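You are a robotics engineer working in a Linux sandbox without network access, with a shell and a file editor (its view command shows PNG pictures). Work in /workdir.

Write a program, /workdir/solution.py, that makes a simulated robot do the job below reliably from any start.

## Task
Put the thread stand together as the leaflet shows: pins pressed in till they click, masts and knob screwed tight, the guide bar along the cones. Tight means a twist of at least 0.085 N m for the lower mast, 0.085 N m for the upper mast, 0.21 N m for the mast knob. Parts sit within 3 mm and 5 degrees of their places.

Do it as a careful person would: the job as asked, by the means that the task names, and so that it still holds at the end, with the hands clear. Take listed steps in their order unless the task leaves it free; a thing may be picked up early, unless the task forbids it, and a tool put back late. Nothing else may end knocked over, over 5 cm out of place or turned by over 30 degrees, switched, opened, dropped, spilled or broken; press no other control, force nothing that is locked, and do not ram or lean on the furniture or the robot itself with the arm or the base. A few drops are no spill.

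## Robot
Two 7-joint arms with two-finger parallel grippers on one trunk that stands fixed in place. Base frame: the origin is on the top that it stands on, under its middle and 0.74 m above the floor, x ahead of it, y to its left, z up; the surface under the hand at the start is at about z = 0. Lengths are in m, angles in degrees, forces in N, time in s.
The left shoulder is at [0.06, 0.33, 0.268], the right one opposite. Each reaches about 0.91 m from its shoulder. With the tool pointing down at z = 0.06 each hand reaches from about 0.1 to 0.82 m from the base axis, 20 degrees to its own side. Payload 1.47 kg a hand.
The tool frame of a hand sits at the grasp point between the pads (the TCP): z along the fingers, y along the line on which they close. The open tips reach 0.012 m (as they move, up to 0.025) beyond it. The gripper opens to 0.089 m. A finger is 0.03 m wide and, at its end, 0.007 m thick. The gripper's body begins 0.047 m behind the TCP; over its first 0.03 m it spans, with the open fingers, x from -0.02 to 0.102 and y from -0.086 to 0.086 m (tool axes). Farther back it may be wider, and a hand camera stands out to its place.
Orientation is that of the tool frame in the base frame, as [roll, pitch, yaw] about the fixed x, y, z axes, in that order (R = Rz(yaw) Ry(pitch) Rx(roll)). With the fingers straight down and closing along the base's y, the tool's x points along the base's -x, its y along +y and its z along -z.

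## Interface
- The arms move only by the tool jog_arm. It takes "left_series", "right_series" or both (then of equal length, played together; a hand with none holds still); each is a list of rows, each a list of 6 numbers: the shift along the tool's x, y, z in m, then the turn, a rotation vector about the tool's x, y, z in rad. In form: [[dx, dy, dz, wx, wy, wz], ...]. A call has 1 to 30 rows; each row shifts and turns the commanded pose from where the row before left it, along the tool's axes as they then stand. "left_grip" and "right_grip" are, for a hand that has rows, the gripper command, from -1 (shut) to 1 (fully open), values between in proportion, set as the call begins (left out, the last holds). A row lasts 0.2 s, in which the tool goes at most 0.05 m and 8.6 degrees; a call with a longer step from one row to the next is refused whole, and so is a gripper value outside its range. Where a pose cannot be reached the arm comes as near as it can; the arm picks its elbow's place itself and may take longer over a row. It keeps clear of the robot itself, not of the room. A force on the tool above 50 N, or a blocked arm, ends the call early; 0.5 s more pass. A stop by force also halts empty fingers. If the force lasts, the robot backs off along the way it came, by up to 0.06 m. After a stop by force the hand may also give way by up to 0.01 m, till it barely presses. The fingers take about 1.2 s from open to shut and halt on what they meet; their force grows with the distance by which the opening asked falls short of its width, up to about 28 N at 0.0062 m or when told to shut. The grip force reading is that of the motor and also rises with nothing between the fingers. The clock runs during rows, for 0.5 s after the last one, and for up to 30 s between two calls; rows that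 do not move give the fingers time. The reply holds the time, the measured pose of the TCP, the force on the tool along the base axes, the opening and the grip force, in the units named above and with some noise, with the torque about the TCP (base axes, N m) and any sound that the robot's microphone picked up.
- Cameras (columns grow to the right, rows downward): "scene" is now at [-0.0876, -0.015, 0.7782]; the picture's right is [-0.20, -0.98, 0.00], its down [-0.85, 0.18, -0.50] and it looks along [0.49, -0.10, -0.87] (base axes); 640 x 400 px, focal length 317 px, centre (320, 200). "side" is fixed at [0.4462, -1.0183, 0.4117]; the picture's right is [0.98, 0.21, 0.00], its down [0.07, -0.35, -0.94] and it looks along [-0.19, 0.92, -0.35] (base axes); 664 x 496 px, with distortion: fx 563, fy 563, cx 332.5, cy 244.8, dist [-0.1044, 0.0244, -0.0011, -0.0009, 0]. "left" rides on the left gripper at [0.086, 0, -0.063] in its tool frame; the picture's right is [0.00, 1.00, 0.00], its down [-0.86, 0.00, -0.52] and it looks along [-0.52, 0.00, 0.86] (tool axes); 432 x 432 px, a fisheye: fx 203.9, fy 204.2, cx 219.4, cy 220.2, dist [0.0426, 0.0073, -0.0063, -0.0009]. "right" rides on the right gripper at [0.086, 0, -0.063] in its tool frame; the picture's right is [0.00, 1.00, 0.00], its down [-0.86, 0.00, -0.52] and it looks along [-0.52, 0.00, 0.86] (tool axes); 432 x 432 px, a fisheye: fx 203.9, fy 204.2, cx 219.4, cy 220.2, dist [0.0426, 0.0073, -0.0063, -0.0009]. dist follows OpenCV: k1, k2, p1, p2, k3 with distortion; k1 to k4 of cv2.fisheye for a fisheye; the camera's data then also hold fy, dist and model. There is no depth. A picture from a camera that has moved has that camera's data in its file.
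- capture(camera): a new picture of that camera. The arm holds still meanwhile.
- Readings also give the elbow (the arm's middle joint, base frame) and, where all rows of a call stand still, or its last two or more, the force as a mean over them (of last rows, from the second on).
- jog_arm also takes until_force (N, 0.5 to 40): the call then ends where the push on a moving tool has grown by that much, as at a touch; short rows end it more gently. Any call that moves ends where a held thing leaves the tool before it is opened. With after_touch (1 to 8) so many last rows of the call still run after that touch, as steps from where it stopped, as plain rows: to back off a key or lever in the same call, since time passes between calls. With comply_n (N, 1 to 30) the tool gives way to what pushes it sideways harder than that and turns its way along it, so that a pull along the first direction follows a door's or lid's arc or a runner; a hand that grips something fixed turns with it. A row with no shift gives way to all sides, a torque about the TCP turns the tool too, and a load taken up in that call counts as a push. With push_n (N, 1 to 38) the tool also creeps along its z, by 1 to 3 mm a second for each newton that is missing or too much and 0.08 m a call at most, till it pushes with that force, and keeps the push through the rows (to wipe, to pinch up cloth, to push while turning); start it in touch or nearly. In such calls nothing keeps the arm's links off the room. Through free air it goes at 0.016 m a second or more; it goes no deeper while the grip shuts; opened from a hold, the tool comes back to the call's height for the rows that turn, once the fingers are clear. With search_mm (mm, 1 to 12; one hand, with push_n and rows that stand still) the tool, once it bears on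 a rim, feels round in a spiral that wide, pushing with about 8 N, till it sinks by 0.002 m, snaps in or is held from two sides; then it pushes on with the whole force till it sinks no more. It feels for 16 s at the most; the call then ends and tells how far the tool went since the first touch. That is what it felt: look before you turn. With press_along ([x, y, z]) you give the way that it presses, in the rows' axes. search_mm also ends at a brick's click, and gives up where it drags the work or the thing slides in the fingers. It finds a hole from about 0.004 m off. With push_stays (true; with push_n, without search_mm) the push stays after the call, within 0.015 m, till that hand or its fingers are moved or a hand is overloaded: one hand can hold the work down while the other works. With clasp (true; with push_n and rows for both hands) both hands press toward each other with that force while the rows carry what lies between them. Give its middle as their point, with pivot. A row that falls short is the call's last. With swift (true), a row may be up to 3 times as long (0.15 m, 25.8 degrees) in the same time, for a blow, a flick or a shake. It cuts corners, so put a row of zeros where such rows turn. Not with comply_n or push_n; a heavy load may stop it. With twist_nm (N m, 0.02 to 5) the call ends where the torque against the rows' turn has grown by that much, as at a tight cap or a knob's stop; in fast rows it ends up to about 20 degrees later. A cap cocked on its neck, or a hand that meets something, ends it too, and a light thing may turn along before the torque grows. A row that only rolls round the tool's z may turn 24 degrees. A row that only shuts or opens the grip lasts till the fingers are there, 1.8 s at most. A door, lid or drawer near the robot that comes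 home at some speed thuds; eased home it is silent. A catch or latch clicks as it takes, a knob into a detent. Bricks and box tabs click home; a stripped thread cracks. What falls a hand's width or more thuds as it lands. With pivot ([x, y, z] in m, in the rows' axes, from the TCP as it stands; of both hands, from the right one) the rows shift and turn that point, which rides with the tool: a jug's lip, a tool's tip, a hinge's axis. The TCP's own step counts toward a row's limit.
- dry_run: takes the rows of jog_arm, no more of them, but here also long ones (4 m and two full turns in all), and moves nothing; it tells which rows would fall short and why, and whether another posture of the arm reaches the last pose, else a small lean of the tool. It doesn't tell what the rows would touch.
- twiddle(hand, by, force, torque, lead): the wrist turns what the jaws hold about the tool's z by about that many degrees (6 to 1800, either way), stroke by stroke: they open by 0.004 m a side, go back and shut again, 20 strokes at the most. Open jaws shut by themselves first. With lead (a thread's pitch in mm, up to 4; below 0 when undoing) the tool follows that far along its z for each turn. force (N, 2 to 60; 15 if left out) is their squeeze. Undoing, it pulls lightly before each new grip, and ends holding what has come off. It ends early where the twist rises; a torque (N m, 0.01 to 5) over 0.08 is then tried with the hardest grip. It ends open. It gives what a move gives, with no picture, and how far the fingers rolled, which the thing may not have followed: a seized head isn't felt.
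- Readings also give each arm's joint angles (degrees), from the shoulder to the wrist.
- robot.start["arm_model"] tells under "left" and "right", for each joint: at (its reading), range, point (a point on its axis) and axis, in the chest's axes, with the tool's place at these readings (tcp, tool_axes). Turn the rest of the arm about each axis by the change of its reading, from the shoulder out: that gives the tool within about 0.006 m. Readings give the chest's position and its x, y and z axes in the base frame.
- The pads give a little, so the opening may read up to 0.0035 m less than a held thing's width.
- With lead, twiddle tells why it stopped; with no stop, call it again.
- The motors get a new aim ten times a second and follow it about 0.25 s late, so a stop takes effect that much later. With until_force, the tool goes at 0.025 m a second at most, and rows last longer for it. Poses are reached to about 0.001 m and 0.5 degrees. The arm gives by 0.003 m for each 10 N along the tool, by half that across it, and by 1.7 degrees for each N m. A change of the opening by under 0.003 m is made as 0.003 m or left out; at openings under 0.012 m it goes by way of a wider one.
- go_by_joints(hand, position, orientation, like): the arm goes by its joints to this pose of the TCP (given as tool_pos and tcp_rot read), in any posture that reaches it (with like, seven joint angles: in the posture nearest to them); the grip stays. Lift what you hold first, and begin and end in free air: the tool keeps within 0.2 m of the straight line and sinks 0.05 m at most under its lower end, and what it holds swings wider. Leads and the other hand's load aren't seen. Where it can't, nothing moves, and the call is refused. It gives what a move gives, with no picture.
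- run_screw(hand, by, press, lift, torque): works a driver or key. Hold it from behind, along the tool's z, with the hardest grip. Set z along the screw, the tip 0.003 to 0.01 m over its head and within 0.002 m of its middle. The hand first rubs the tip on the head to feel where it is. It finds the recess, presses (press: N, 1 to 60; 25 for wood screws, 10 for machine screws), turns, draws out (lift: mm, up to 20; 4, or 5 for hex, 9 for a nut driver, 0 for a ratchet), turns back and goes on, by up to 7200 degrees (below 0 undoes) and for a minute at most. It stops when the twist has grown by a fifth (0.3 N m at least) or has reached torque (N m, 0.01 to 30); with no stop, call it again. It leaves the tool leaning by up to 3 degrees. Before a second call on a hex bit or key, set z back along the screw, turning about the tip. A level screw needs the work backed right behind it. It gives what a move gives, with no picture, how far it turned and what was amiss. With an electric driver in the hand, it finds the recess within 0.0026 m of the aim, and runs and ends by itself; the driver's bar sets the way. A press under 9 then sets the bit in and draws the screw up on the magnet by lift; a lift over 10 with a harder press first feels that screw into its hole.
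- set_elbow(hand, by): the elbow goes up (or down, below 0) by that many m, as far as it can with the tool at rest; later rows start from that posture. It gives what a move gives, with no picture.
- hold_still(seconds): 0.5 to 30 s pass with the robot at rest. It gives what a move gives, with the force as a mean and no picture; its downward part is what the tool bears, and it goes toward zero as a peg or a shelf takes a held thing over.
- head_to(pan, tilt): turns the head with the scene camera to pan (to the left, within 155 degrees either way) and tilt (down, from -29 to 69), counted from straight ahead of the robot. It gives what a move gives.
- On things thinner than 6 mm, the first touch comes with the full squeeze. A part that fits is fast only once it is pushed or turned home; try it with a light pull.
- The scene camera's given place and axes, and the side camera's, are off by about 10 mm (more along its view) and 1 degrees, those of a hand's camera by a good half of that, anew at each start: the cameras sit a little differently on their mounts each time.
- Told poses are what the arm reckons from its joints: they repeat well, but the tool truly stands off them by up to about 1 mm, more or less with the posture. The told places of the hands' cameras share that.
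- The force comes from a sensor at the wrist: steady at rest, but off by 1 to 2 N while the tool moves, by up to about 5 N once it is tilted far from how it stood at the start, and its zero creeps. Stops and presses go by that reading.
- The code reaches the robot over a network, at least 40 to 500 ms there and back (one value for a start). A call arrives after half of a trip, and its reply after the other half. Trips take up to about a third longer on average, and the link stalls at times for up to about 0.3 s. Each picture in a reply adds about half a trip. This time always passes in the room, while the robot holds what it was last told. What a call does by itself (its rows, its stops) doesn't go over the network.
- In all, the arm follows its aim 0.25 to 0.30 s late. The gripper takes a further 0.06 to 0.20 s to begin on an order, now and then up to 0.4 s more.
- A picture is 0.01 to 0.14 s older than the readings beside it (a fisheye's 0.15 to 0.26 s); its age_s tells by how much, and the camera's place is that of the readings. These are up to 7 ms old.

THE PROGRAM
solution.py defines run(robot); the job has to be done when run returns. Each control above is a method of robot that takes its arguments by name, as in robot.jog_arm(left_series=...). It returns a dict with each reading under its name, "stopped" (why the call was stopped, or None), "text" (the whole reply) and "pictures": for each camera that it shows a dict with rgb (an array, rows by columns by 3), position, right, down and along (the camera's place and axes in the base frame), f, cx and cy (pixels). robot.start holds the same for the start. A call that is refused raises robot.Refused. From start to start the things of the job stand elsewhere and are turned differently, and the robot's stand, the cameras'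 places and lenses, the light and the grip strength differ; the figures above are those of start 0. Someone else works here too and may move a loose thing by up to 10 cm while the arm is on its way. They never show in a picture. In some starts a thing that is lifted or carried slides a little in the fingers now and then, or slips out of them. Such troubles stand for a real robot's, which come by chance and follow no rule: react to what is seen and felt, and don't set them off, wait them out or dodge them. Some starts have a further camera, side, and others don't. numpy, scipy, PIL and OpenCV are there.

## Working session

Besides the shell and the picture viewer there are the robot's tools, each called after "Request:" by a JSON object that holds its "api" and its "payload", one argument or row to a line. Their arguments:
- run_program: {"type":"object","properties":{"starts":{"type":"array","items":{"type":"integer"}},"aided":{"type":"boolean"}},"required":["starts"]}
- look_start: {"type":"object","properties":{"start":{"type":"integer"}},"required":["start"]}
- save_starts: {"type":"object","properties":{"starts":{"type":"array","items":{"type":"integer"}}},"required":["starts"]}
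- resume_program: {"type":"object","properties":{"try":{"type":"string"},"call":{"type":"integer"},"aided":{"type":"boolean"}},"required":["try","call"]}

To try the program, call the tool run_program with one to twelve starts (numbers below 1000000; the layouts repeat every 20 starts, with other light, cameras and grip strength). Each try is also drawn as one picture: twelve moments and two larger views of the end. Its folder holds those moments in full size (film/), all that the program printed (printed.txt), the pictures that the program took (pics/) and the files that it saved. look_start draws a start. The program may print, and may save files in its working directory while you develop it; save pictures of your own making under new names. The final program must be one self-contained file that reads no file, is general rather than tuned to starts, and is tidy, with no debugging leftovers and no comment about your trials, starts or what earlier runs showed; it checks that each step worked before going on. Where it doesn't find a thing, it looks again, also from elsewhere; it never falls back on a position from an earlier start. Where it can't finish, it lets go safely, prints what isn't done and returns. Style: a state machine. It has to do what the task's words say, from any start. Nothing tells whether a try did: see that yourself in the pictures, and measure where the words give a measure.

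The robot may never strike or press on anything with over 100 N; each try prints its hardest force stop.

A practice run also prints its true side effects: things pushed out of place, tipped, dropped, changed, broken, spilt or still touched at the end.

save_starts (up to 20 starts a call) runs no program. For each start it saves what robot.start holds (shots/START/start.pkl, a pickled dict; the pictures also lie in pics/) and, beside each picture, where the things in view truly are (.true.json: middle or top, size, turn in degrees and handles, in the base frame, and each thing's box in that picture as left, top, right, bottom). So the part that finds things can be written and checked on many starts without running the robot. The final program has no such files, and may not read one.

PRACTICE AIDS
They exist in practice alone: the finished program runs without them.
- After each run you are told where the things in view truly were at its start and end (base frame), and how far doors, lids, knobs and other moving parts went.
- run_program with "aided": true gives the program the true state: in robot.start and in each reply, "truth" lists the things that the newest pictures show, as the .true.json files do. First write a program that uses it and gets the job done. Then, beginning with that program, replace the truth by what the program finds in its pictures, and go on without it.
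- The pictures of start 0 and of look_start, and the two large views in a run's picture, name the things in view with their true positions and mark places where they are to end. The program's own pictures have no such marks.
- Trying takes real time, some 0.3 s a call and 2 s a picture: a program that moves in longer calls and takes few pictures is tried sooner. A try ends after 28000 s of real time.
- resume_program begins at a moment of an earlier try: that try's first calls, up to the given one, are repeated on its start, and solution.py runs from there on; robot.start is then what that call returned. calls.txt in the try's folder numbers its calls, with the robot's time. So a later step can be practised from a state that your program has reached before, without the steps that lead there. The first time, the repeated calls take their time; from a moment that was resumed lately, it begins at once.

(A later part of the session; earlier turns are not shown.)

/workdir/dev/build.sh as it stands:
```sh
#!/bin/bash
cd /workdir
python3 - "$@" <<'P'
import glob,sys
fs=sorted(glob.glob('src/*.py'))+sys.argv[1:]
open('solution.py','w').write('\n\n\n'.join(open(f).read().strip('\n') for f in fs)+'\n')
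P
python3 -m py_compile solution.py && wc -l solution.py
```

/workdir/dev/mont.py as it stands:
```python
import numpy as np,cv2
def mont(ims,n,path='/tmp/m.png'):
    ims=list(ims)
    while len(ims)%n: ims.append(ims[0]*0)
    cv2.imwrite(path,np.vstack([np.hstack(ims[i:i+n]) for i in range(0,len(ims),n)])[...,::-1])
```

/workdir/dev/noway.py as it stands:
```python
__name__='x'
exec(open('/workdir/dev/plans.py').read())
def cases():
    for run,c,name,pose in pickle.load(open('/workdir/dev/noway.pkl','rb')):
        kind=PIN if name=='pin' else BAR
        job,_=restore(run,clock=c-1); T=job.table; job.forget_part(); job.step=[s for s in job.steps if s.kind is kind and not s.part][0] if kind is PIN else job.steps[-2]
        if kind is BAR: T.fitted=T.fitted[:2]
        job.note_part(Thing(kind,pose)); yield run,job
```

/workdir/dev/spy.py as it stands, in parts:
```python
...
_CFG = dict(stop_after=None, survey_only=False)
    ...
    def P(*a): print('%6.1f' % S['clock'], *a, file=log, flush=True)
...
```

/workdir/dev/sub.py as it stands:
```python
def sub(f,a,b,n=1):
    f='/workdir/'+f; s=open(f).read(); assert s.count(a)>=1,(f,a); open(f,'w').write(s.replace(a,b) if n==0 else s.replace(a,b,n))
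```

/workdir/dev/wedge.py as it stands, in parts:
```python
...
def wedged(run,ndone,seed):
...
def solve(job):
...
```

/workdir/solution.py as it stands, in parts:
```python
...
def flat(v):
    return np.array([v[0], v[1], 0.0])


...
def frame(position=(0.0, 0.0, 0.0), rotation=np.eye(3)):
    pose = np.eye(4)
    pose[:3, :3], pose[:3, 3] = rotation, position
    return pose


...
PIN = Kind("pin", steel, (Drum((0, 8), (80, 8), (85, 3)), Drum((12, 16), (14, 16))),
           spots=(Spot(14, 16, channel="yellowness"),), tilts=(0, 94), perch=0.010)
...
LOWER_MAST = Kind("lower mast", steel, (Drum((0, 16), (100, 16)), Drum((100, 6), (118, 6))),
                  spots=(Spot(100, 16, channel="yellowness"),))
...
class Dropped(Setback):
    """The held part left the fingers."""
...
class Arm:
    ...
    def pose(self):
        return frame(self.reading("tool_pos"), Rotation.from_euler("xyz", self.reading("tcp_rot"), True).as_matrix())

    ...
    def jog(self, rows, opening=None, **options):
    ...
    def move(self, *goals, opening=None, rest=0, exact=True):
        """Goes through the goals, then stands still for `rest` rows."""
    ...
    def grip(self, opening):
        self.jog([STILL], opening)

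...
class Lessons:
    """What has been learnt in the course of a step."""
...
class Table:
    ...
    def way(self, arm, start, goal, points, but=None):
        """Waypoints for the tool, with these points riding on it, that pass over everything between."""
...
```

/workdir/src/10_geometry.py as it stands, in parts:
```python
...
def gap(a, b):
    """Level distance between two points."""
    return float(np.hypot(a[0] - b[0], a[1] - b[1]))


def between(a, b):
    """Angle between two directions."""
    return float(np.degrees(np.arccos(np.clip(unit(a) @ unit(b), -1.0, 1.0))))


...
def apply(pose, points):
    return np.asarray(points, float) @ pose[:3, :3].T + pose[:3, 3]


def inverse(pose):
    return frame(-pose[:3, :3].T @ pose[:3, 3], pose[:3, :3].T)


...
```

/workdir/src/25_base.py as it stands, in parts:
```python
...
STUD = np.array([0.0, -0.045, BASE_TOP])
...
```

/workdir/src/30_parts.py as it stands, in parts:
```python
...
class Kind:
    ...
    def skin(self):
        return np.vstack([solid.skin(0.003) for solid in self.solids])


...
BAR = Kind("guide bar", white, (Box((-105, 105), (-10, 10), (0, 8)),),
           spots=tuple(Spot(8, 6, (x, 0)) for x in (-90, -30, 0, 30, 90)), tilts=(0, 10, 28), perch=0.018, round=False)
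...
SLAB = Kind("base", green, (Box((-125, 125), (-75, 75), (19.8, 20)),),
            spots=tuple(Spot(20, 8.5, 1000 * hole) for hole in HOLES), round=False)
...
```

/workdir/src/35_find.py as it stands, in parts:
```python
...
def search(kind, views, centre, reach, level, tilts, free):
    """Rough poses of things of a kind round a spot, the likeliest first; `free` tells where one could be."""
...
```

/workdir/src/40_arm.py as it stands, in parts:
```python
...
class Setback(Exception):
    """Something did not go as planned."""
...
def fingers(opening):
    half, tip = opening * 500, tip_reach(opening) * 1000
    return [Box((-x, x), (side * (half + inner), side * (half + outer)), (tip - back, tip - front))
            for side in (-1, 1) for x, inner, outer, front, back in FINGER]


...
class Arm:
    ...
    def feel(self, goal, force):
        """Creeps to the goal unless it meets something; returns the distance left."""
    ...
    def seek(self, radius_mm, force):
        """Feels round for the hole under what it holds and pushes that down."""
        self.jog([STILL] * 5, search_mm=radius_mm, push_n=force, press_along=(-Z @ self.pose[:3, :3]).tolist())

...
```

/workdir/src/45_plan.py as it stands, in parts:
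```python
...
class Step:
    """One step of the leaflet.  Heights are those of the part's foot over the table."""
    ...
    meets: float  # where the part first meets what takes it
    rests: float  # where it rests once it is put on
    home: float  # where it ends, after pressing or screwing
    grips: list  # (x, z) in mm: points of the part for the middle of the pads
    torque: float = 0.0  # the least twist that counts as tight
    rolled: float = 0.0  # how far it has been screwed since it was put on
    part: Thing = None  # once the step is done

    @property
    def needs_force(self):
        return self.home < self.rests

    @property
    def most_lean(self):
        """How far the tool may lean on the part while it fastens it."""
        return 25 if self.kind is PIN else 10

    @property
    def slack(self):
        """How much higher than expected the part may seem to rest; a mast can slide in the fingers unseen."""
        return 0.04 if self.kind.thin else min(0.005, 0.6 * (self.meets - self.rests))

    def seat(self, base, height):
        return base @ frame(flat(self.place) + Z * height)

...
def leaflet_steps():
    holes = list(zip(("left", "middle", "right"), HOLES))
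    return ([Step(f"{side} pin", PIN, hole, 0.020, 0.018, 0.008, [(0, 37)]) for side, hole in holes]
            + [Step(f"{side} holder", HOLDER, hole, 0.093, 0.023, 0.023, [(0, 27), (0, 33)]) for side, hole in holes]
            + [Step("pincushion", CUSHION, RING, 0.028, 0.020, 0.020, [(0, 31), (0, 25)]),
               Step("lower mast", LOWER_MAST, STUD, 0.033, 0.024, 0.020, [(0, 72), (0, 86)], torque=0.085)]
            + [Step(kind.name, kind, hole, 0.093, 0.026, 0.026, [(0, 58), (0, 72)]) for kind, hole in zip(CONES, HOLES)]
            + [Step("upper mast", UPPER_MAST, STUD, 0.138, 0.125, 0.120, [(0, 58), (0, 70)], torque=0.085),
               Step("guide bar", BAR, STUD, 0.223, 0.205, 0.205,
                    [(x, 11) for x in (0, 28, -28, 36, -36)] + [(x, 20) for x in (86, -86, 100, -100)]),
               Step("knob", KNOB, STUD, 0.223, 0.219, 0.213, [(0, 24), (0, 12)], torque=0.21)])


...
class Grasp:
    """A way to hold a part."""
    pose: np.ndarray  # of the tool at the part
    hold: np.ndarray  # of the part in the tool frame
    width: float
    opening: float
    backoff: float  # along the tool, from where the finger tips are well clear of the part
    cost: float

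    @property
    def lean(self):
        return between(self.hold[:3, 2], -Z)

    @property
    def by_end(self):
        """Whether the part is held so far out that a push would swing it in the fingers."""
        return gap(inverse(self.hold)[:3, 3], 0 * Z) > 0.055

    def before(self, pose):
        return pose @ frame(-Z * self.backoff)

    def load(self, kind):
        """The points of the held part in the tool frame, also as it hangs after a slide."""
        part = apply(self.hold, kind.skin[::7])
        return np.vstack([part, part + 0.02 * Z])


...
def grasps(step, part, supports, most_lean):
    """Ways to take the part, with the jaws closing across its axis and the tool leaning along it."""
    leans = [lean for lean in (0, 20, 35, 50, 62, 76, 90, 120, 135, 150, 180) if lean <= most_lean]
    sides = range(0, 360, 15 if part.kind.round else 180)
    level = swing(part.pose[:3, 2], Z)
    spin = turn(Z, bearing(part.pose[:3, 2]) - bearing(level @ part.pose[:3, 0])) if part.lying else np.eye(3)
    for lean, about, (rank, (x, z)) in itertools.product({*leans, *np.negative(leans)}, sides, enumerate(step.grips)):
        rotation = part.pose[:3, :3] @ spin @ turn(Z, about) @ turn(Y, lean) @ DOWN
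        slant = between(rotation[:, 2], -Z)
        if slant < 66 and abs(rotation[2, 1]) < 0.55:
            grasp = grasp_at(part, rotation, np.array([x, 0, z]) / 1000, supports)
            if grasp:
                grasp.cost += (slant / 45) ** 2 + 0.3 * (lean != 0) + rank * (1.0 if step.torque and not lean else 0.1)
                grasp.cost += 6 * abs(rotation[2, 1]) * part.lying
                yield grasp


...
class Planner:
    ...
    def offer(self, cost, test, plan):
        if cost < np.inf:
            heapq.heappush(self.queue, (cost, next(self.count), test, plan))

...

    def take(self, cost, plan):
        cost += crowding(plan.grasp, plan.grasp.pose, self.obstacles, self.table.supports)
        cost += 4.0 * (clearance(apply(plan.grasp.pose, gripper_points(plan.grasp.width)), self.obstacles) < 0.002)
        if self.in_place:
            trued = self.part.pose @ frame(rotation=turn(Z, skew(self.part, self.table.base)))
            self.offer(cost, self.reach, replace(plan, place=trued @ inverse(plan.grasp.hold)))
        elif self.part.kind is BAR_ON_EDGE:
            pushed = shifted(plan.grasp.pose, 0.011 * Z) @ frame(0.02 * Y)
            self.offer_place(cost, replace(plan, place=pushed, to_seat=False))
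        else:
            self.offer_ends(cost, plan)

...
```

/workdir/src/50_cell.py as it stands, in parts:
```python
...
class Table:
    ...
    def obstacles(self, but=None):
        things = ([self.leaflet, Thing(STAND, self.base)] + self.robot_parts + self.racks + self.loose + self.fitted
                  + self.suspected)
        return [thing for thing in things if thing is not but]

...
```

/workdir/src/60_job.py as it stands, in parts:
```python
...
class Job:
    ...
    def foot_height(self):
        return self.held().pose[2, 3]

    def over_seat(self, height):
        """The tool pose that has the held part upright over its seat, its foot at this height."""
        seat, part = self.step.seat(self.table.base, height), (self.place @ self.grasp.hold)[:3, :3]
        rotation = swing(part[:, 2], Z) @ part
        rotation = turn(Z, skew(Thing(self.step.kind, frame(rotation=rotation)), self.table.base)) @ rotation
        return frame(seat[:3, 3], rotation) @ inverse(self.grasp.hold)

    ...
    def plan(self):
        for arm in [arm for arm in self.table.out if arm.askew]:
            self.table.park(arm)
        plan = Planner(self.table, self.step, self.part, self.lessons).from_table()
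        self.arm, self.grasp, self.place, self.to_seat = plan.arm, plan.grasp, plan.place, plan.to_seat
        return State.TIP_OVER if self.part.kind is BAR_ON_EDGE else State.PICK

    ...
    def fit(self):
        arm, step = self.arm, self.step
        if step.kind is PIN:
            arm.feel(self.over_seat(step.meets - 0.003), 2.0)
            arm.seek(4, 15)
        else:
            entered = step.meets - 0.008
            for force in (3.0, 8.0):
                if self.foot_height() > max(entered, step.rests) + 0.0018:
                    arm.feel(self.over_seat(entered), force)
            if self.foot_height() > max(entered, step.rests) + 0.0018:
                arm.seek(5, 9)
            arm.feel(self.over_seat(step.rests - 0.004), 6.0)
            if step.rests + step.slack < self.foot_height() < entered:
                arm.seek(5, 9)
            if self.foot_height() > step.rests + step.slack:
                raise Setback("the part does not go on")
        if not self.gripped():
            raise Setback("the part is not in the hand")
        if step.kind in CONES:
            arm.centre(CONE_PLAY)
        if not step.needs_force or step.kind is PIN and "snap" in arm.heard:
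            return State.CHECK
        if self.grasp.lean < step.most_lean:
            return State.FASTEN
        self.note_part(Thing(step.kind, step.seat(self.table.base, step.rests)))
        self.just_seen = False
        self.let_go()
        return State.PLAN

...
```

```bash
cd /workdir && cat > /tmp/e.py <<'E'
exec(open('dev/sub.py').read())
f='src/45_plan.py'
sub(f,'''    @property
    def most_lean(self):''','''    @property
    def ends(self):
        """Grips that serve only to draw a long part into the open."""
        if self.kind is BAR:
            return [(x, 20) for x in (86, -86, 100, -100)]
        return [(0, 2000 * self.kind.middle[2] * share) for share in (0.75, 1.0, 0.2, -0.05) if self.kind.thin]

    @property
    def most_lean(self):''')
sub(f,'''               Step("guide bar", BAR, STUD, 0.223, 0.205, 0.205,
                    [(x, 11) for x in (0, 28, -28, 36, -36)] + [(x, 20) for x in (86, -86, 100, -100)]),
''','''               Step("guide bar", BAR, STUD, 0.223, 0.205, 0.205, [(x, 11) for x in (0, 28, -28, 36, -36)]),
''')
sub(f,'''    cost: float

    @property
    def lean(self):
        return between(self.hold[:3, 2], -Z)

    @property
    def by_end(self):
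        """Whether the part is held so far out that a push would swing it in the fingers."""
        return gap(inverse(self.hold)[:3, 3], 0 * Z) > 0.055
''','''    cost: float
    by_end: bool = False

    @property
    def lean(self):
        return between(self.hold[:3, 2], -Z)
''')
sub(f,'''    for lean, about, (rank, (x, z)) in itertools.product({*leans, *np.negative(leans)}, sides, enumerate(step.grips)):
''','''    grips = step.grips + step.ends * bool(part.lying or not part.kind.round)
    for lean, about, (rank, (x, z)) in itertools.product({*leans, *np.negative(leans)}, sides, enumerate(grips)):
''')
sub(f,'''                grasp.cost += 6 * abs(rotation[2, 1]) * part.lying
''','''                grasp.cost += 6 * abs(rotation[2, 1]) * part.lying
                grasp.by_end = rank >= len(step.grips)
''')
sub(f,'''    def take(self, cost, plan):
''','''    def take(self, cost, plan):
        narrow = replace(plan.grasp, opening=plan.grasp.width + 0.006)
        if plan.grasp.opening > narrow.opening and self.part.fallen:
            self.offer(cost + 12.0, self.take, replace(plan, grasp=narrow))
''')
E
python /tmp/e.py
C='[(0,0),(0,1),(1,2),(1,3),(2,4),(2,5),(7,0),(11,0)]'
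(timeout 280 python dev/wedge.py "$C" 032_start61 032_start43 032_start45 > /tmp/w1.txt 2>&1 &  timeout 280 python dev/wedge.py "$C" 032_start48 032_start49 032_start66 > /tmp/w2.txt 2>&1; wait); cat /tmp/w1.txt /tmp/w2.txt
```

```text
61 0.0:S 0.1:NONE 1.2:S 1.3:S 2.4:S 2.5:deS 7.0:deS 11.0:deS 74s
43 0.0:S 0.1:S 1.2:Sn 1.3:S 2.4:deS 2.5:S 7.0:deS 11.0:deS 22s
45 0.0:S 0.1:deS 1.2:deS 1.3:S 2.4:deS 2.5:deS 7.0:S 11.0:deS 73s
48 0.0:NONE 0.1:S 1.2:dS 1.3:deS 2.4:deS 2.5:S 7.0:deS 11.0:NONE 48s
49 0.0:S 0.1:deS 1.2:S 1.3:dS 2.4:dS 2.5:deS 7.0:S 11.0:denS 56s
66 0.0:denS 0.1:NONE 1.2:deS 1.3:S 2.4:S 2.5:S 7.0:S 11.0:denS 21s
```

```bash
cd /workdir && cat > /tmp/e.py <<'E'
exec(open('dev/sub.py').read())
f='src/45_plan.py'
sub(f,'''                grasp.cost += 6 * abs(rotation[2, 1]) * part.lying
                grasp.by_end = rank >= len(step.grips)
''','''                grasp.by_end = rank >= len(step.grips)
                grasp.cost += (6 * abs(rotation[2, 1]) + 12 * grasp.by_end) * part.lying
''')
E
python /tmp/e.py
cat > /tmp/w3.py <<'E'
import sys; sys.argv=sys.argv[:1]
exec(open('/workdir/dev/wedge.py').read())
exec(open('/workdir/dev/noway.py').read().split('\n',2)[2])
import cv2
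def draw(job,label):
    T=job.table; im=np.full((300,300,3),255,np.uint8); c=apply(inverse(T.base),job.part.centre)
    def put(th,col,zmax=.06):
        p=apply(th.pose,np.vstack([s.skin(.003 if th.kind.size<.15 else .008) for s in th.kind.solids])); p=p[p[:,2]<zmax]; q=((apply(inverse(T.base),p)-c)[:,:2]*1500+150).astype(int)
        for x,y in q: cv2.circle(im,(int(x),int(y)),1,col,-1)
    for s in T.supports: put(s,(0,160,0) if s.kind is SLAB else (150,200,220))
    for o in T.obstacles(job.part): put(o,(200,0,0))
    put(job.part,(0,0,255)); cv2.putText(im,label,(5,15),0,.5,(0,0,0)); im[:,-1]=0; im[-1]=0; return im
ims=[]
for run,n,k in (('032_start61',0,1),('032_start48',0,0),('032_start66',0,1),('032_start48',11,0)):
    ims.append(draw(wedged(run,n,k),run[-2:]))
for run,job in cases():
    im=draw(job,run); r=solve(job); print(run,job.step.name,r)
    if 'NONE' in r: ims.append(im)
while len(ims)%4: ims.append(ims[0]*0)
cv2.imwrite('/tmp/m.png',np.vstack([np.hstack(ims[i:i+4]) for i in range(0,len(ims),4)]))
E
timeout 500 python /tmp/w3.py
```

```text
043_start70 left pin deS
043_start79 middle pin denS
043_start74 middle pin deS
043_start71 left pin NONE
043_start63 guide bar NONE
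```

View /tmp/m.png

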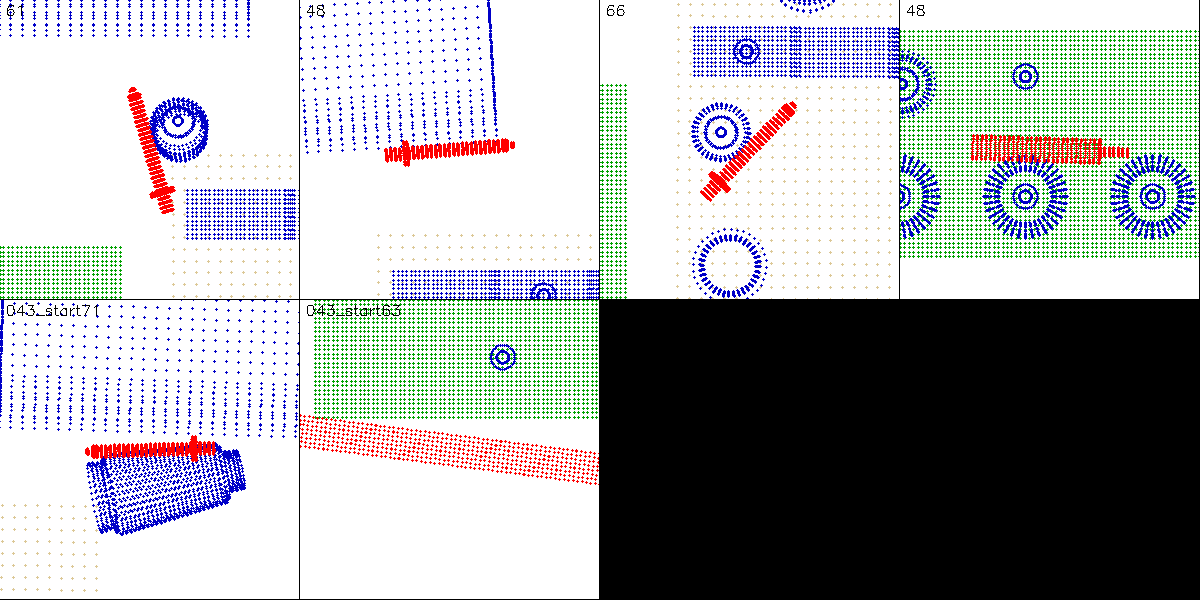

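```bash
cd /workdir && cat > /tmp/e.py <<'E'
exec(open('dev/sub.py').read())
f='src/60_job.py'
sub(f,'''            arm.feel(self.over_seat(step.meets - 0.003), 2.0)
            arm.seek(4, 15)
''','''            arm.feel(self.over_seat(step.meets - 0.003), 2.0)
            touched = self.foot_height()
            arm.seek(7 if self.lessons.fumbled else 4, 15)
            if self.grasp.lean > step.most_lean and self.foot_height() > touched - 0.0055:
                raise Setback("the pin does not go in")
''')
E
python /tmp/e.py
cat > /tmp/pr.py <<'E'
import glob,re,collections
H=collections.defaultdict(list)
for f in sorted(glob.glob('runs/0[234]*/log.txt')):
    if int(f[5:8])<24: continue
    L=open(f).read().split('\n')
    for i,l in enumerate(L):
        if re.search(r' FASTEN \w+ pin',l):
            pre=0; res='none'
            for k in L[i+1:i+30]:
                if re.search(r' [A-Z]{4,} ',k): break
                m=re.search(r'F \[([^\]]*)\]',k)
                if not m: continue
                if 'snap' in k:
                    s=re.search(r'\((\d+) N\)|(\d+) N',k) if 'passed its limit' in k or 'force on' in k else None
                    res=(s.group(1) or s.group(2)) if s else '-'; break
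                pre=float(m.group(1).split(',')[2])
            H[int(pre//4*4)].append(res if res=='-' else res+'@'+f[5:8]+'/'+f.split('start')[1][:-8])
for k in sorted(H): print(k,len(H[k]),[x for x in H[k] if x!='-'])
E
python /tmp/pr.py | cut -c1-400
```

```text
-4 8 ['none@026/17', 'none@026/17', 'none@027/12', 'none@027/12', 'none@027/12', 'none@027/12', 'none@027/13', 'none@031/41']
0 13 ['none@025/1', 'none@025/1', 'none@026/9', 'none@027/12', 'none@027/18', 'none@031/41', 'none@031/41', 'none@031/41', 'none@031/46', 'none@031/56', 'none@041/50', 'none@041/58']
4 4 ['none@040/70', 'none@041/54']
8 17 ['none@040/70', 'none@041/59']
12 34 []
16 43 []
20 39 ['50@041/80']
24 14 []
28 3 []
32 1 ['55@041/50']
36 1 ['117@041/80']
```

```bash
cd /workdir && grep -n -B16 -m1 "117" <(grep -v "pic " runs/041_start80/log.txt | grep -v " 117\.\|\.117\|117\.[0-9]\|call 117") | cut -c1-200 | tail -18; echo; grep -B9 -m1 "55 N" runs/041_start50/log.txt | cut -c1-200
```

```text
36- 182.5     jog l series=4 -> [229.3, 7.9, 50.5] F [-0.1, -0.2, 13.6] w 0.0257 q7 -50.8  foot -34.8
37- 184.1     jog l series=4 -> [230.6, 6.9, 50.2] F [-0.1, 0.6, 17.6] w 0.0257 q7 -50.7  foot -35.1
38- 185.7     jog l series=4 -> [230.9, 5.7, 50.0] F [0.4, 1.4, 22.5] w 0.0257 q7 -50.5  foot -35.3
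39- 187.2     jog l series=4 -> [231.6, 5.7, 49.8] F [0.0, 0.7, 24.3] w 0.0257 q7 -50.4  foot -35.5
40- 188.8     jog l series=4 -> [232.1, 4.9, 49.8] F [-0.6, 2.9, 30.2] w 0.026 q7 -50.4  foot -35.5
41- 190.4     jog l series=4 -> [231.7, 4.3, 49.5] F [-0.8, 3.5, 35.1] w 0.026 q7 -50.3  foot -35.8
42- 191.9     jog l series=4 -> [231.7, 4.1, 49.4] F [-1.6, 2.7, 37.1] w 0.0264 q7 -50.3  foot -35.9
43- 193.5     jog l series=4 -> [231.8, 3.9, 49.3] F [-1.9, 4.0, 40.1] w 0.0264 q7 -50.2  foot -36.0
44- 195.1     jog l series=4 -> [231.5, 3.8, 49.3] F [-0.9, 1.6, 38.9] w 0.0264 q7 -50.3  foot -36.0
45- 196.7     jog l series=4 -> [231.5, 3.8, 49.2] F [-1.4, 1.1, 38.4] w 0.0264 q7 -50.3  foot -36.1
46- 198.3     jog l series=4 -> [231.5, 3.8, 49.2] F [-1.3, 2.8, 41.6] w 0.0264 q7 -50.2  foot -36.1
47- 199.8     jog l series=4 -> [231.2, 3.9, 49.1] F [0.3, 0.8, 38.1] w 0.026 q7 -50.1  foot -36.2
48- 201.4     jog l series=4 -> [231.5, 4.1, 49.0] F [0.2, 0.9, 38.1] w 0.026 q7 -50.1  foot -36.3
49- 203.0     jog l series=4 -> [231.5, 4.3, 48.9] F [-0.4, 0.3, 40.1] w 0.026 q7 -50.3  foot -36.4
50- 204.6     jog l series=4 -> [231.6, 4.4, 48.8] F [-0.1, 0.6, 40.2] w 0.026 q7 -50.3  foot -36.5
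51- 206.1     jog l series=4 -> [231.6, 4.5, 48.8] F [-0.1, 0.7, 39.9] w 0.026 q7 -50.3  foot -36.5
52: 207.2     jog l series=4 -> [229.4, 7.5, 46.8] F [-1.2, 2.0, 3.9] w 0.0257 q7 -50.3 {'stopped': 'row 2 (left): the force on the tool passed its limit at 117 N (the readings are from after', 'heard

 387.2 FASTEN right pin call 189
 388.6     jog l series=4 -> [241.4, -98.7, 61.5] F [-1.2, 3.7, 7.0] w 0.008 q7 31.8  foot 18.0
 390.0     jog l series=4 -> [241.8, -99.2, 61.3] F [-2.1, 6.6, 13.1] w 0.008 q7 31.9  foot 17.8
 391.4     jog l series=4 -> [242.0, -99.2, 61.3] F [-1.2, 5.0, 15.7] w 0.008 q7 31.9  foot 17.8
 392.8     jog l series=4 -> [242.2, -99.2, 61.1] F [-1.7, 4.6, 18.6] w 0.008 q7 31.9  foot 17.6
 394.3     jog l series=4 -> [242.7, -99.9, 59.1] F [-0.7, 4.3, 20.0] w 0.008 q7 32.2  foot 15.6
 395.7     jog l series=4 -> [242.8, -99.9, 56.9] F [-1.0, 3.1, 21.8] w 0.008 q7 32.4  foot 13.4
 397.1     jog l series=4 -> [243.3, -100.1, 52.9] F [-0.8, 1.6, 21.9] w 0.008 q7 32.7  foot 9.4
 398.5     jog l series=4 -> [243.0, -100.0, 52.4] F [-3.0, 7.1, 33.6] w 0.008 q7 32.7  foot 8.9
 399.9     jog l series=4 -> [242.7, -99.6, 48.8] F [-0.6, 0.3, -0.3] w 0.008 q7 33.3 {'stopped': 'row 4 (left): the force on the tool passed its limit at 55 N (the readings are from after ', 'heard':
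```

```bash
cd /workdir && cat > dev/cfg_ends.py <<'E'
_N = dict(n=0, seen=[])
_grasps = grasps
def grasps(step, part, supports, most_lean):
    for g in _grasps(step, part, supports, most_lean):
        job = _N.get('job')
        if job and part is job.part and part.fallen and job.lessons.set_downs == 0 and job.lessons.setbacks < 4:
            z = inverse(g.hold)[2, 3] / (2 * part.kind.middle[2])
            if not g.by_end or (0.1 < z < 0.9 and _N['n'] != 2): continue
            if _N['n'] % 2 == 0: g.opening = g.width + 0.006
        yield g
def _skip(job, P):
    _N['job'] = job
    if job.steps[2].part:
        job.reviewed = True
        for s in job.steps[3:]:
            if s.kind is not LOWER_MAST: s.part = True
def _stop(job, P):
    if job.step.kind is LOWER_MAST: _CFG['limit'] = 0; raise Setback('enough')
def _drop(job, P):
    t, arm = job.table, job.arm
    if job.step in _N['seen'] or job.step is job.steps[2]: return
    _N['seen'].append(job.step); _N['n'] += 1
    rng = np.random.default_rng(int(abs(t.base[0, 3]) * 1e6) + _N['n'])
    a, b = flat(arm.pose[:3, 3]), flat(apply(t.base, job.step.place))
    goal = frame(a + (b - a) * rng.uniform(.25, .8) + (.18 if job.step.kind is PIN else .2) * Z, arm.pose[:3, :3])
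    try: arm.move(*t.way(arm, arm.pose, goal, arm.bulk, job.part)); arm.jog([np.array([0, 0, 0, .1 * rng.choice([-1, 1]), 0, 0])] * 3); arm.grip(.06); arm.move(goal); arm.grip(0)
    except Setback as e: P('drop exc', e); arm.grip(.06); arm.grip(0)
    P('DROPPED'); job.lessons = Lessons(); raise Dropped('forced')
_CFG.update(limit=950, before={'carry': _drop, 'next': _skip, 'fasten': _stop})
E
cp dev/cfg_ends.py dev/cfg.py && dev/build.sh dev/spy.py && python -c "
import solution" && awk 'length>120{print FILENAME": "FNR}' src/*
```

```text
2238 solution.py
```

Request:
{"api": "run_program", "payload": {
  "starts": [61,43,45,48,49,66],
  "aided": true
}}

```text
start 61: the program ran to its end; ended at 1136 s after 517 calls; force stops 0; side effects: none; picture: runs/044_start61/film.png
truly, at the start (base frame, m): thread stand base middle [0.237, -0.134, 0.017], turned -98.0 degrees; cone holder middle [0.274, 0.211, 0.026], turned -139.0 degrees; quilting thread cone middle [0.432, -0.487, 0.022], turned -112.0 degrees; cone holder middle [0.238, 0.138, 0.026], turned -98.0 degrees; quilting thread cone middle [0.268, -0.516, 0.058], turned -122.0 degrees; cone holder middle [0.216, 0.065, 0.026], turned -98.0 degrees; quilting thread cone middle [0.403, -0.358, 0.043], turned 131.0 degrees; stand pincushion middle [0.411, 0.009, 0.023], turned 100.0 degrees; guide bar middle [0.147, -0.415, 0.022], turned -98.0 degrees; cone pin middle [0.376, 0.185, 0.053], turned -98.0 degrees; cone pin middle [0.367, 0.121, 0.053], turned -98.0 degrees; cone pin middle [0.359, 0.057, 0.053], turned -98.0 degrees; lower mast middle [0.227, -0.34, 0.067], turned -98.0 degrees; upper mast middle [0.205, -0.508, 0.06], turned -98.0 degrees; mast knob middle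 [0.214, -0.424, 0.019], turned -98.0 degrees; thread stand leaflet middle [0.545, -0.175, 0.133], turned -97.0 degrees
truly, at the end (base frame, m): thread stand base middle [0.237, -0.134, 0.017], turned -98.0 degrees; cone holder middle [0.279, 0.218, 0.026], turned -133.0 degrees; quilting thread cone middle [0.432, -0.487, 0.022], turned -112.0 degrees; cone holder middle [0.251, 0.141, 0.026], turned -91.0 degrees; quilting thread cone middle [0.268, -0.516, 0.058], turned -122.0 degrees; cone holder middle [0.237, 0.066, 0.026], turned -91.0 degrees; quilting thread cone middle [0.403, -0.358, 0.043], turned 130.0 degrees; stand pincushion middle [0.427, 0.017, 0.024], turned 43.0 degrees; guide bar middle [0.147, -0.415, 0.022], turned -98.0 degrees; cone pin middle [0.203, -0.13, 0.051], turned -69.0 degrees; cone pin middle [0.298, -0.424, 0.014], turned 92.0 degrees; cone pin middle [0.214, -0.046, 0.051], turned -178.0 degrees; lower mast middle [0.227, -0.34, 0.067], turned -98.0 degrees; upper mast middle [0.205, -0.508, 0.06], turned -98.0 degrees; mast knob middle [0.214, -0.424, 0.019], turned -98.0 degrees; cone board middle [0.234, -0.426, 0.011], turned -98.0 degrees
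Setback with the left pin: forced
Setback with the left pin: the fingers did not close on the part
Setback with the left pin: the pin does not go in
Setback with the left pin: the pin does not go in
Setback with the middle pin: the part is not where it was
Setback with the middle pin: forced
Setback with the right pin: the part is not where it was
Not done: right pin, left holder, middle holder, right holder, pincushion, lower mast, red cone, yellow cone, blue cone, upper mast, guide bar, knob (the part is not where it was)
sim 1136 real 2094 cpu 312 rss 469 left pin/pick: id not close on the part; left pin/fit: the pin does not go in; left pin/fit: the pin does not go in; middle pin/pick: part is not where it was; right pin/pick: part is not where it was

start 43: the program ran to its end; ended at 988 s after 390 calls; force stops 0; side effects: none; picture: runs/044_start43/film.png
truly, at the start (base frame, m): thread stand base middle [0.284, -0.106, 0.017], turned -96.0 degrees; cone holder middle [0.181, 0.331, 0.018], turned -97.0 degrees; quilting thread cone middle [0.451, -0.453, 0.05], turned -7.0 degrees; cone holder middle [0.275, 0.167, 0.026], turned -96.0 degrees; quilting thread cone middle [0.434, -0.592, 0.022], turned -135.0 degrees; cone holder middle [0.347, 0.18, 0.026], turned 57.0 degrees; quilting thread cone middle [0.378, -0.38, 0.058], turned -130.0 degrees; stand pincushion middle [0.315, 0.09, 0.027], turned 0.0 degrees; guide bar middle [0.203, -0.389, 0.022], turned -96.0 degrees; cone pin middle [0.41, 0.219, 0.053], turned -96.0 degrees; cone pin middle [0.404, 0.154, 0.053], turned -96.0 degrees; cone pin middle [0.398, 0.089, 0.053], turned -96.0 degrees; lower mast middle [0.281, -0.311, 0.067], turned -96.0 degrees;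 upper mast middle [0.265, -0.48, 0.06], turned -96.0 degrees; mast knob middle [0.262, -0.373, 0.019], turned 25.0 degrees; pin board middle [0.334, 0.161, 0.011], turned -96.0 degrees
truly, at the end (base frame, m): thread stand base middle [0.284, -0.105, 0.017], turned -95.0 degrees; cone holder middle [0.181, 0.331, 0.018], turned -97.0 degrees; quilting thread cone middle [0.451, -0.453, 0.05], turned -7.0 degrees; cone holder middle [0.275, 0.167, 0.026], turned -95.0 degrees; quilting thread cone middle [0.434, -0.592, 0.022], turned -135.0 degrees; cone holder middle [0.347, 0.18, 0.026], turned 57.0 degrees; quilting thread cone middle [0.377, -0.38, 0.058], turned -130.0 degrees; stand pincushion middle [0.313, 0.091, 0.027], turned 1.0 degrees; guide bar middle [0.203, -0.389, 0.022], turned -96.0 degrees; cone pin middle [0.241, -0.187, 0.051], turned -146.0 degrees; cone pin middle [0.249, -0.102, 0.051], turned -10.0 degrees; cone pin middle [0.257, -0.017, 0.051], turned -46.0 degrees; lower mast middle [0.112, -0.282, 0.008], turned 45.0 degrees; upper mast middle [0.263, -0.48, 0.06], turned -100.0 degrees; mast knob middle [0.261, -0.372, 0.019], turned 25.0 degrees; cone board middle [0.289, -0.397, 0.011], turned -96.0 degrees
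Setback with the left pin: forced
Setback with the left pin: there is no way to take the pin
Setback with the left pin: there is no way to take the pin
Setback with the left pin: there is no way to take the pin
Setback with the left pin: the pin does not go in
Setback with the left pin: stopped in row 30 (right hand): the arm was blocked (forearm on something outside); the commanded pose is now the measured one
Setback with the middle pin: forced
Setback with the lower mast: forced
Setback with the lower mast: there is no way to take the lower mast
Setback with the lower mast: there is no way to take the lower mast
Setback with the lower mast: there is no way to take the lower mast
Not done: lower mast (there is no way to take the lower mast)
sim 960 real 1803 cpu 275 rss 360 left pin/plan: s no way to take the pin; left pin/plan: s no way to take the pin; left pin/plan: s no way to take the pin; left pin/fit: the pin does not go in; left pin/carry:  is now the measured one; lower mast/plan: y to take the lower mast; lower mast/plan: y to take the lower mast; lower mast/plan: y to take the lower mast

start 45: the program ran to its end; ended at 974 s after 404 calls; force stops 0; side effects: none; picture: runs/044_start45/film.png
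truly, at the start (base frame, m): thread stand base middle [0.293, -0.127, 0.017], turned -87.0 degrees; cone holder middle [0.094, 0.215, 0.018], turned -134.0 degrees; quilting thread cone middle [0.404, -0.418, 0.058], turned -114.0 degrees; cone holder middle [0.242, 0.14, 0.026], turned -87.0 degrees; quilting thread cone middle [0.541, -0.577, 0.022], turned 46.0 degrees; cone holder middle [0.397, 0.03, 0.024], turned -84.0 degrees; quilting thread cone middle [0.506, -0.404, 0.05], turned -123.0 degrees; stand pincushion middle [0.29, 0.212, 0.027], turned -175.0 degrees; guide bar middle [0.257, -0.42, 0.022], turned -87.0 degrees; cone pin middle [0.368, 0.213, 0.053], turned -87.0 degrees; cone pin middle [0.371, 0.148, 0.053], turned -87.0 degrees; cone pin middle [0.375, 0.083, 0.053], turned -87.0 degrees; lower mast middle [0.322, -0.331, 0.067], turned -87.0 degrees; upper mast middle [0.332, -0.501, 0.06], turned -87.0 degrees; mast knob middle [0.302, -0.428, 0.019], turned -169.0 degrees; cone board middle [0.344, -0.415, 0.011], turned -87.0 degrees
truly, at the end (base frame, m): thread stand base middle [0.293, -0.127, 0.017], turned -87.0 degrees; cone holder middle [0.094, 0.215, 0.018], turned -134.0 degrees; quilting thread cone middle [0.404, -0.418, 0.058], turned -114.0 degrees; cone holder middle [0.242, 0.14, 0.026], turned -87.0 degrees; quilting thread cone middle [0.541, -0.577, 0.022], turned 46.0 degrees; cone holder middle [0.397, 0.03, 0.024], turned -84.0 degrees; quilting thread cone middle [0.506, -0.404, 0.05], turned -123.0 degrees; stand pincushion middle [0.29, 0.212, 0.027], turned -175.0 degrees; guide bar middle [0.257, -0.42, 0.022], turned -87.0 degrees; cone pin middle [0.262, -0.214, 0.051], turned -128.0 degrees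; cone pin middle [0.259, -0.13, 0.051], turned -137.0 degrees; cone pin middle [0.253, -0.045, 0.051], turned -75.0 degrees; lower mast middle [0.322, -0.331, 0.067], turned -87.0 degrees; upper mast middle [0.332, -0.501, 0.06], turned -87.0 degrees; mast knob middle [0.302, -0.428, 0.019], turned -169.0 degrees; cone board middle [0.344, -0.415, 0.011], turned -87.0 degrees
Setback with the left pin: forced
Setback with the left pin: the pin does not go in
Setback with the left pin: the pin does not go in
Setback with the middle pin: forced
Setback with the middle pin: the right arm fell short
Setback with the middle pin: the pin does not go in
Setback with the middle pin: the pin does not go in
Setback with the middle pin: the pin does not go in
Setback with the middle pin: the pin does not go in
Not done: right pin, left holder, middle holder, right holder, pincushion, lower mast, red cone, yellow cone, blue cone, upper mast, guide bar, knob (the pin does not go in)
sim 974 real 1796 cpu 170 rss 380 left pin/fit: the pin does not go in; left pin/fit: the pin does not go in; middle pin/carry: the right arm fell short; middle pin/fit: the pin does not go in; middle pin/fit: the pin does not go in; middle pin/fit: the pin does not go in; middle pin/fit: the pin does not go in

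start 48: the program ran to its end; ended at 966 s after 376 calls; force stops 0; side effects: none; picture: runs/044_start48/film.png
truly, at the start (base frame, m): thread stand base middle [0.279, -0.146, 0.017], turned -56.0 degrees; cone holder middle [-0.076, 0.08, 0.018], turned 149.0 degrees; quilting thread cone middle [0.641, -0.251, 0.022], turned -66.0 degrees; cone holder middle [0.098, 0.057, 0.026], turned -56.0 degrees; quilting thread cone middle [0.649, -0.489, 0.022], turned 25.0 degrees; cone holder middle [0.131, -0.012, 0.026], turned -56.0 degrees; quilting thread cone middle [0.486, -0.245, 0.058], turned -56.0 degrees; stand pincushion middle [0.18, 0.034, 0.027], turned -97.0 degrees; guide bar middle [0.399, -0.416, 0.022], turned -56.0 degrees; cone pin middle [0.169, 0.184, 0.053], turned -56.0 degrees; cone pin middle [0.206, 0.13, 0.053], turned -56.0 degrees; cone pin middle [0.242, 0.077, 0.053], turned -56.0 degrees; lower mast middle [0.409, -0.306, 0.067], turned -56.0 degrees; upper mast middle [0.505, -0.446, 0.06], turned -56.0 degrees; mast knob middle [0.455, -0.377, 0.019], turned -56.0 degrees; thread stand leaflet middle [0.499, 0.031, 0.133], turned -59.0 degrees
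truly, at the end (base frame, m): thread stand base middle [0.279, -0.146, 0.017], turned -56.0 degrees; cone holder middle [-0.076, 0.08, 0.018], turned 149.0 degrees; quilting thread cone middle [0.641, -0.251, 0.022], turned -66.0 degrees; cone holder middle [0.098, 0.057, 0.026], turned -56.0 degrees; quilting thread cone middle [0.649, -0.489, 0.022], turned 25.0 degrees; cone holder middle [0.13, -0.012, 0.026], turned -56.0 degrees; quilting thread cone middle [0.486, -0.245, 0.058], turned -56.0 degrees; stand pincushion middle [0.18, 0.034, 0.027], turned -97.0 degrees; guide bar middle [0.399, -0.416, 0.022], turned -56.0 degrees; cone pin middle [0.169, 0.184, 0.053], turned -56.0 degrees; cone pin middle [0.276, -0.119, 0.026], turned -134.0 degrees; cone pin middle [0.204, -0.097, 0.051], turned 4.0 degrees; lower mast middle [0.409, -0.306, 0.067], turned -56.0 degrees; upper mast middle [0.505, -0.446, 0.06], turned -56.0 degrees; mast knob middle [0.455, -0.377, 0.019], turned -56.0 degrees
Setback with the left pin: forced
Setback with the left pin: the pin does not go in
Setback with the left pin: the pin does not go in
Setback with the left pin: stopped in row 5 (right hand): the held thing left the tool; the commanded pose is now the measured one
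Setback with the middle pin: forced
Setback with the middle pin: the pin does not go in
Setback with the middle pin: the pin does not go in
Setback with the middle pin: the pin does not go in
Setback with the middle pin: stopped in row 13 (right hand): the held thing left the tool; the commanded pose is now the measured one
Setback with the middle pin: something is in the fingers' way
Not done: middle pin, right pin, left holder, middle holder, right holder, pincushion, lower mast, red cone, yellow cone, blue cone, upper mast, guide bar, knob (something is in the fingers' way)
sim 966 real 1768 cpu 171 rss 352 left pin/fit: the pin does not go in; left pin/fit: the pin does not go in; left pin/set_down: DROP; middle pin/fit: the pin does not go in; middle pin/fit: the pin does not go in; middle pin/fit: the pin does not go in; middle pin/locate: DROP; middle pin/pick: g is in the fingers' way

start 49: the program ran to its end; ended at 1272 s after 579 calls; force stops 0; side effects: none; picture: runs/044_start49/film.png
truly, at the start (base frame, m): thread stand base middle [0.25, 0.034, 0.017], turned -84.0 degrees; cone holder middle [0.042, 0.431, 0.018], turned -82.0 degrees; quilting thread cone middle [0.396, -0.242, 0.058], turned -84.0 degrees; cone holder middle [0.221, 0.335, 0.026], turned 21.0 degrees; quilting thread cone middle [0.398, -0.445, 0.022], turned 7.0 degrees; cone holder middle [0.182, 0.223, 0.026], turned -84.0 degrees; quilting thread cone middle [0.386, -0.15, 0.058], turned -84.0 degrees; stand pincushion middle [0.255, 0.237, 0.027], turned -64.0 degrees; guide bar middle [0.229, -0.26, 0.022], turned -84.0 degrees; cone pin middle [0.307, 0.377, 0.053], turned -84.0 degrees; cone pin middle [0.314, 0.313, 0.053], turned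 -84.0 degrees; cone pin middle [0.322, 0.248, 0.053], turned -84.0 degrees; lower mast middle [0.289, -0.168, 0.067], turned -84.0 degrees; upper mast middle [0.308, -0.337, 0.06], turned -84.0 degrees; mast knob middle [0.28, -0.424, 0.011], turned -3.0 degrees; thread stand leaflet middle [0.507, 0.134, 0.133], turned -85.0 degrees
truly, at the end (base frame, m): thread stand base middle [0.25, 0.034, 0.017], turned -84.0 degrees; cone holder middle [0.042, 0.431, 0.018], turned -82.0 degrees; quilting thread cone middle [0.451, -0.425, 0.022], turned -149.0 degrees; cone holder middle [0.222, 0.335, 0.026], turned 21.0 degrees; quilting thread cone middle [0.389, -0.494, 0.022], turned 10.0 degrees; cone holder middle [0.182, 0.223, 0.026], turned -84.0 degrees; quilting thread cone middle [0.302, -0.394, 0.022], turned -155.0 degrees; stand pincushion middle [0.256, 0.237, 0.027], turned -64.0 degrees; guide bar middle [0.246, -0.417, 0.004], turned -101.0 degrees; cone pin middle [0.224, -0.054, 0.051], turned -168.0 degrees; cone pin middle [0.214, 0.03, 0.051], turned -118.0 degrees; cone pin middle [0.206, 0.114, 0.051], turned 34.0 degrees; lower mast middle [0.366, -0.147, 0.008], turned 97.0 degrees; upper mast middle [0.353, -0.177, 0.107], turned -76.0 degrees; mast knob middle [0.269, -0.429, 0.011], turned -4.0 degrees; pin board middle [0.245, 0.305, 0.011], turned -84.0 degrees
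Setback with the left pin: forced
Setback with the left pin: there is no way to take the pin
Setback with the left pin: there is no way to take the pin
Setback with the left pin: the fingers did not close on the part
Setback with the middle pin: forced
Setback with the middle pin: the fingers did not close on the part
Setback with the middle pin: the pin does not go in
Setback with the middle pin: the fingers did not close on the part
Setback with the lower mast: forced
Setback with the lower mast: stopped in row 16 (right hand): the held thing left the tool; the commanded pose is now the measured one
Not done: lower mast (stopped in row 16 (right hand): the held thing left the tool; the commanded pose is now the measured one)
sim 1272 real 2238 cpu 338 rss 481 left pin/plan: s no way to take the pin; left pin/plan: s no way to take the pin; left pin/pick: id not close on the part; middle pin/pick: id not close on the part; middle pin/fit: the pin does not go in; middle pin/pick: id not close on the part; lower mast/carry: DROP

start 66: the program ran to its end; ended at 1181 s after 505 calls; force stops 0; side effects: none; picture: runs/044_start66/film.png
truly, at the start (base frame, m): thread stand base middle [0.26, -0.154, 0.017], turned -92.0 degrees; cone holder middle [0.109, 0.195, 0.018], turned 55.0 degrees; quilting thread cone middle [0.387, -0.427, 0.058], turned -6.0 degrees; cone holder middle [0.417, 0.087, 0.023], turned 9.0 degrees; quilting thread cone middle [0.434, -0.637, 0.022], turned 36.0 degrees; cone holder middle [0.219, 0.042, 0.026], turned -92.0 degrees; quilting thread cone middle [0.4, -0.348, 0.058], turned 115.0 degrees; stand pincushion middle [0.308, 0.034, 0.027], turned -133.0 degrees; guide bar middle [0.199, -0.443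, 0.022], turned -92.0 degrees; cone pin middle [0.365, 0.178, 0.053], turned -92.0 degrees; cone pin middle [0.363, 0.113, 0.053], turned -92.0 degrees; cone pin middle [0.361, 0.048, 0.053], turned -92.0 degrees; lower mast middle [0.272, -0.36, 0.067], turned -92.0 degrees; upper mast middle [0.267, -0.529, 0.06], turned -92.0 degrees; mast knob middle [0.241, -0.609, 0.011], turned 11.0 degrees; pin board middle [0.293, 0.115, 0.011], turned -92.0 degrees
truly, at the end (base frame, m): thread stand base middle [0.26, -0.154, 0.017], turned -92.0 degrees; cone holder middle [0.109, 0.195, 0.018], turned 55.0 degrees; quilting thread cone middle [0.387, -0.427, 0.058], turned -6.0 degrees; cone holder middle [0.417, 0.087, 0.023], turned 9.0 degrees; quilting thread cone middle [0.434, -0.637, 0.022], turned 36.0 degrees; cone holder middle [0.219, 0.042, 0.026], turned -92.0 degrees; quilting thread cone middle [0.4, -0.348, 0.058], turned 115.0 degrees; stand pincushion middle [0.308, 0.034, 0.027], turned -133.0 degrees; guide bar middle [0.199, -0.443, 0.022], turned -92.0 degrees; cone pin middle [0.365, 0.178, 0.053], turned -92.0 degrees; cone pin middle [0.363, 0.113, 0.053], turned -92.0 degrees; cone pin middle [0.362, -0.019, 0.006], turned -85.0 degrees; lower mast middle [0.272, -0.36, 0.067], turned -92.0 degrees; upper mast middle [0.267, -0.529, 0.06], turned -92.0 degrees; mast knob middle [0.241, -0.609, 0.011], turned 11.0 degrees; cone board middle [0.287, -0.445, 0.011], turned -92.0 degrees
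Setback with the left pin: forced
Setback with the left pin: the fingers did not close on the part
Setback with the left pin: the fingers did not close on the part
Setback with the left pin: the fingers did not close on the part
Not done: left pin, middle pin, right pin, left holder, middle holder, right holder, pincushion, lower mast, red cone, yellow cone, blue cone, upper mast, guide bar, knob (no pin is to be seen)
sim 1181 real 2017 cpu 376 rss 435 left pin/pick: id not close on the part; left pin/pick: id not close on the part; left pin/pick: id not close on the part
```

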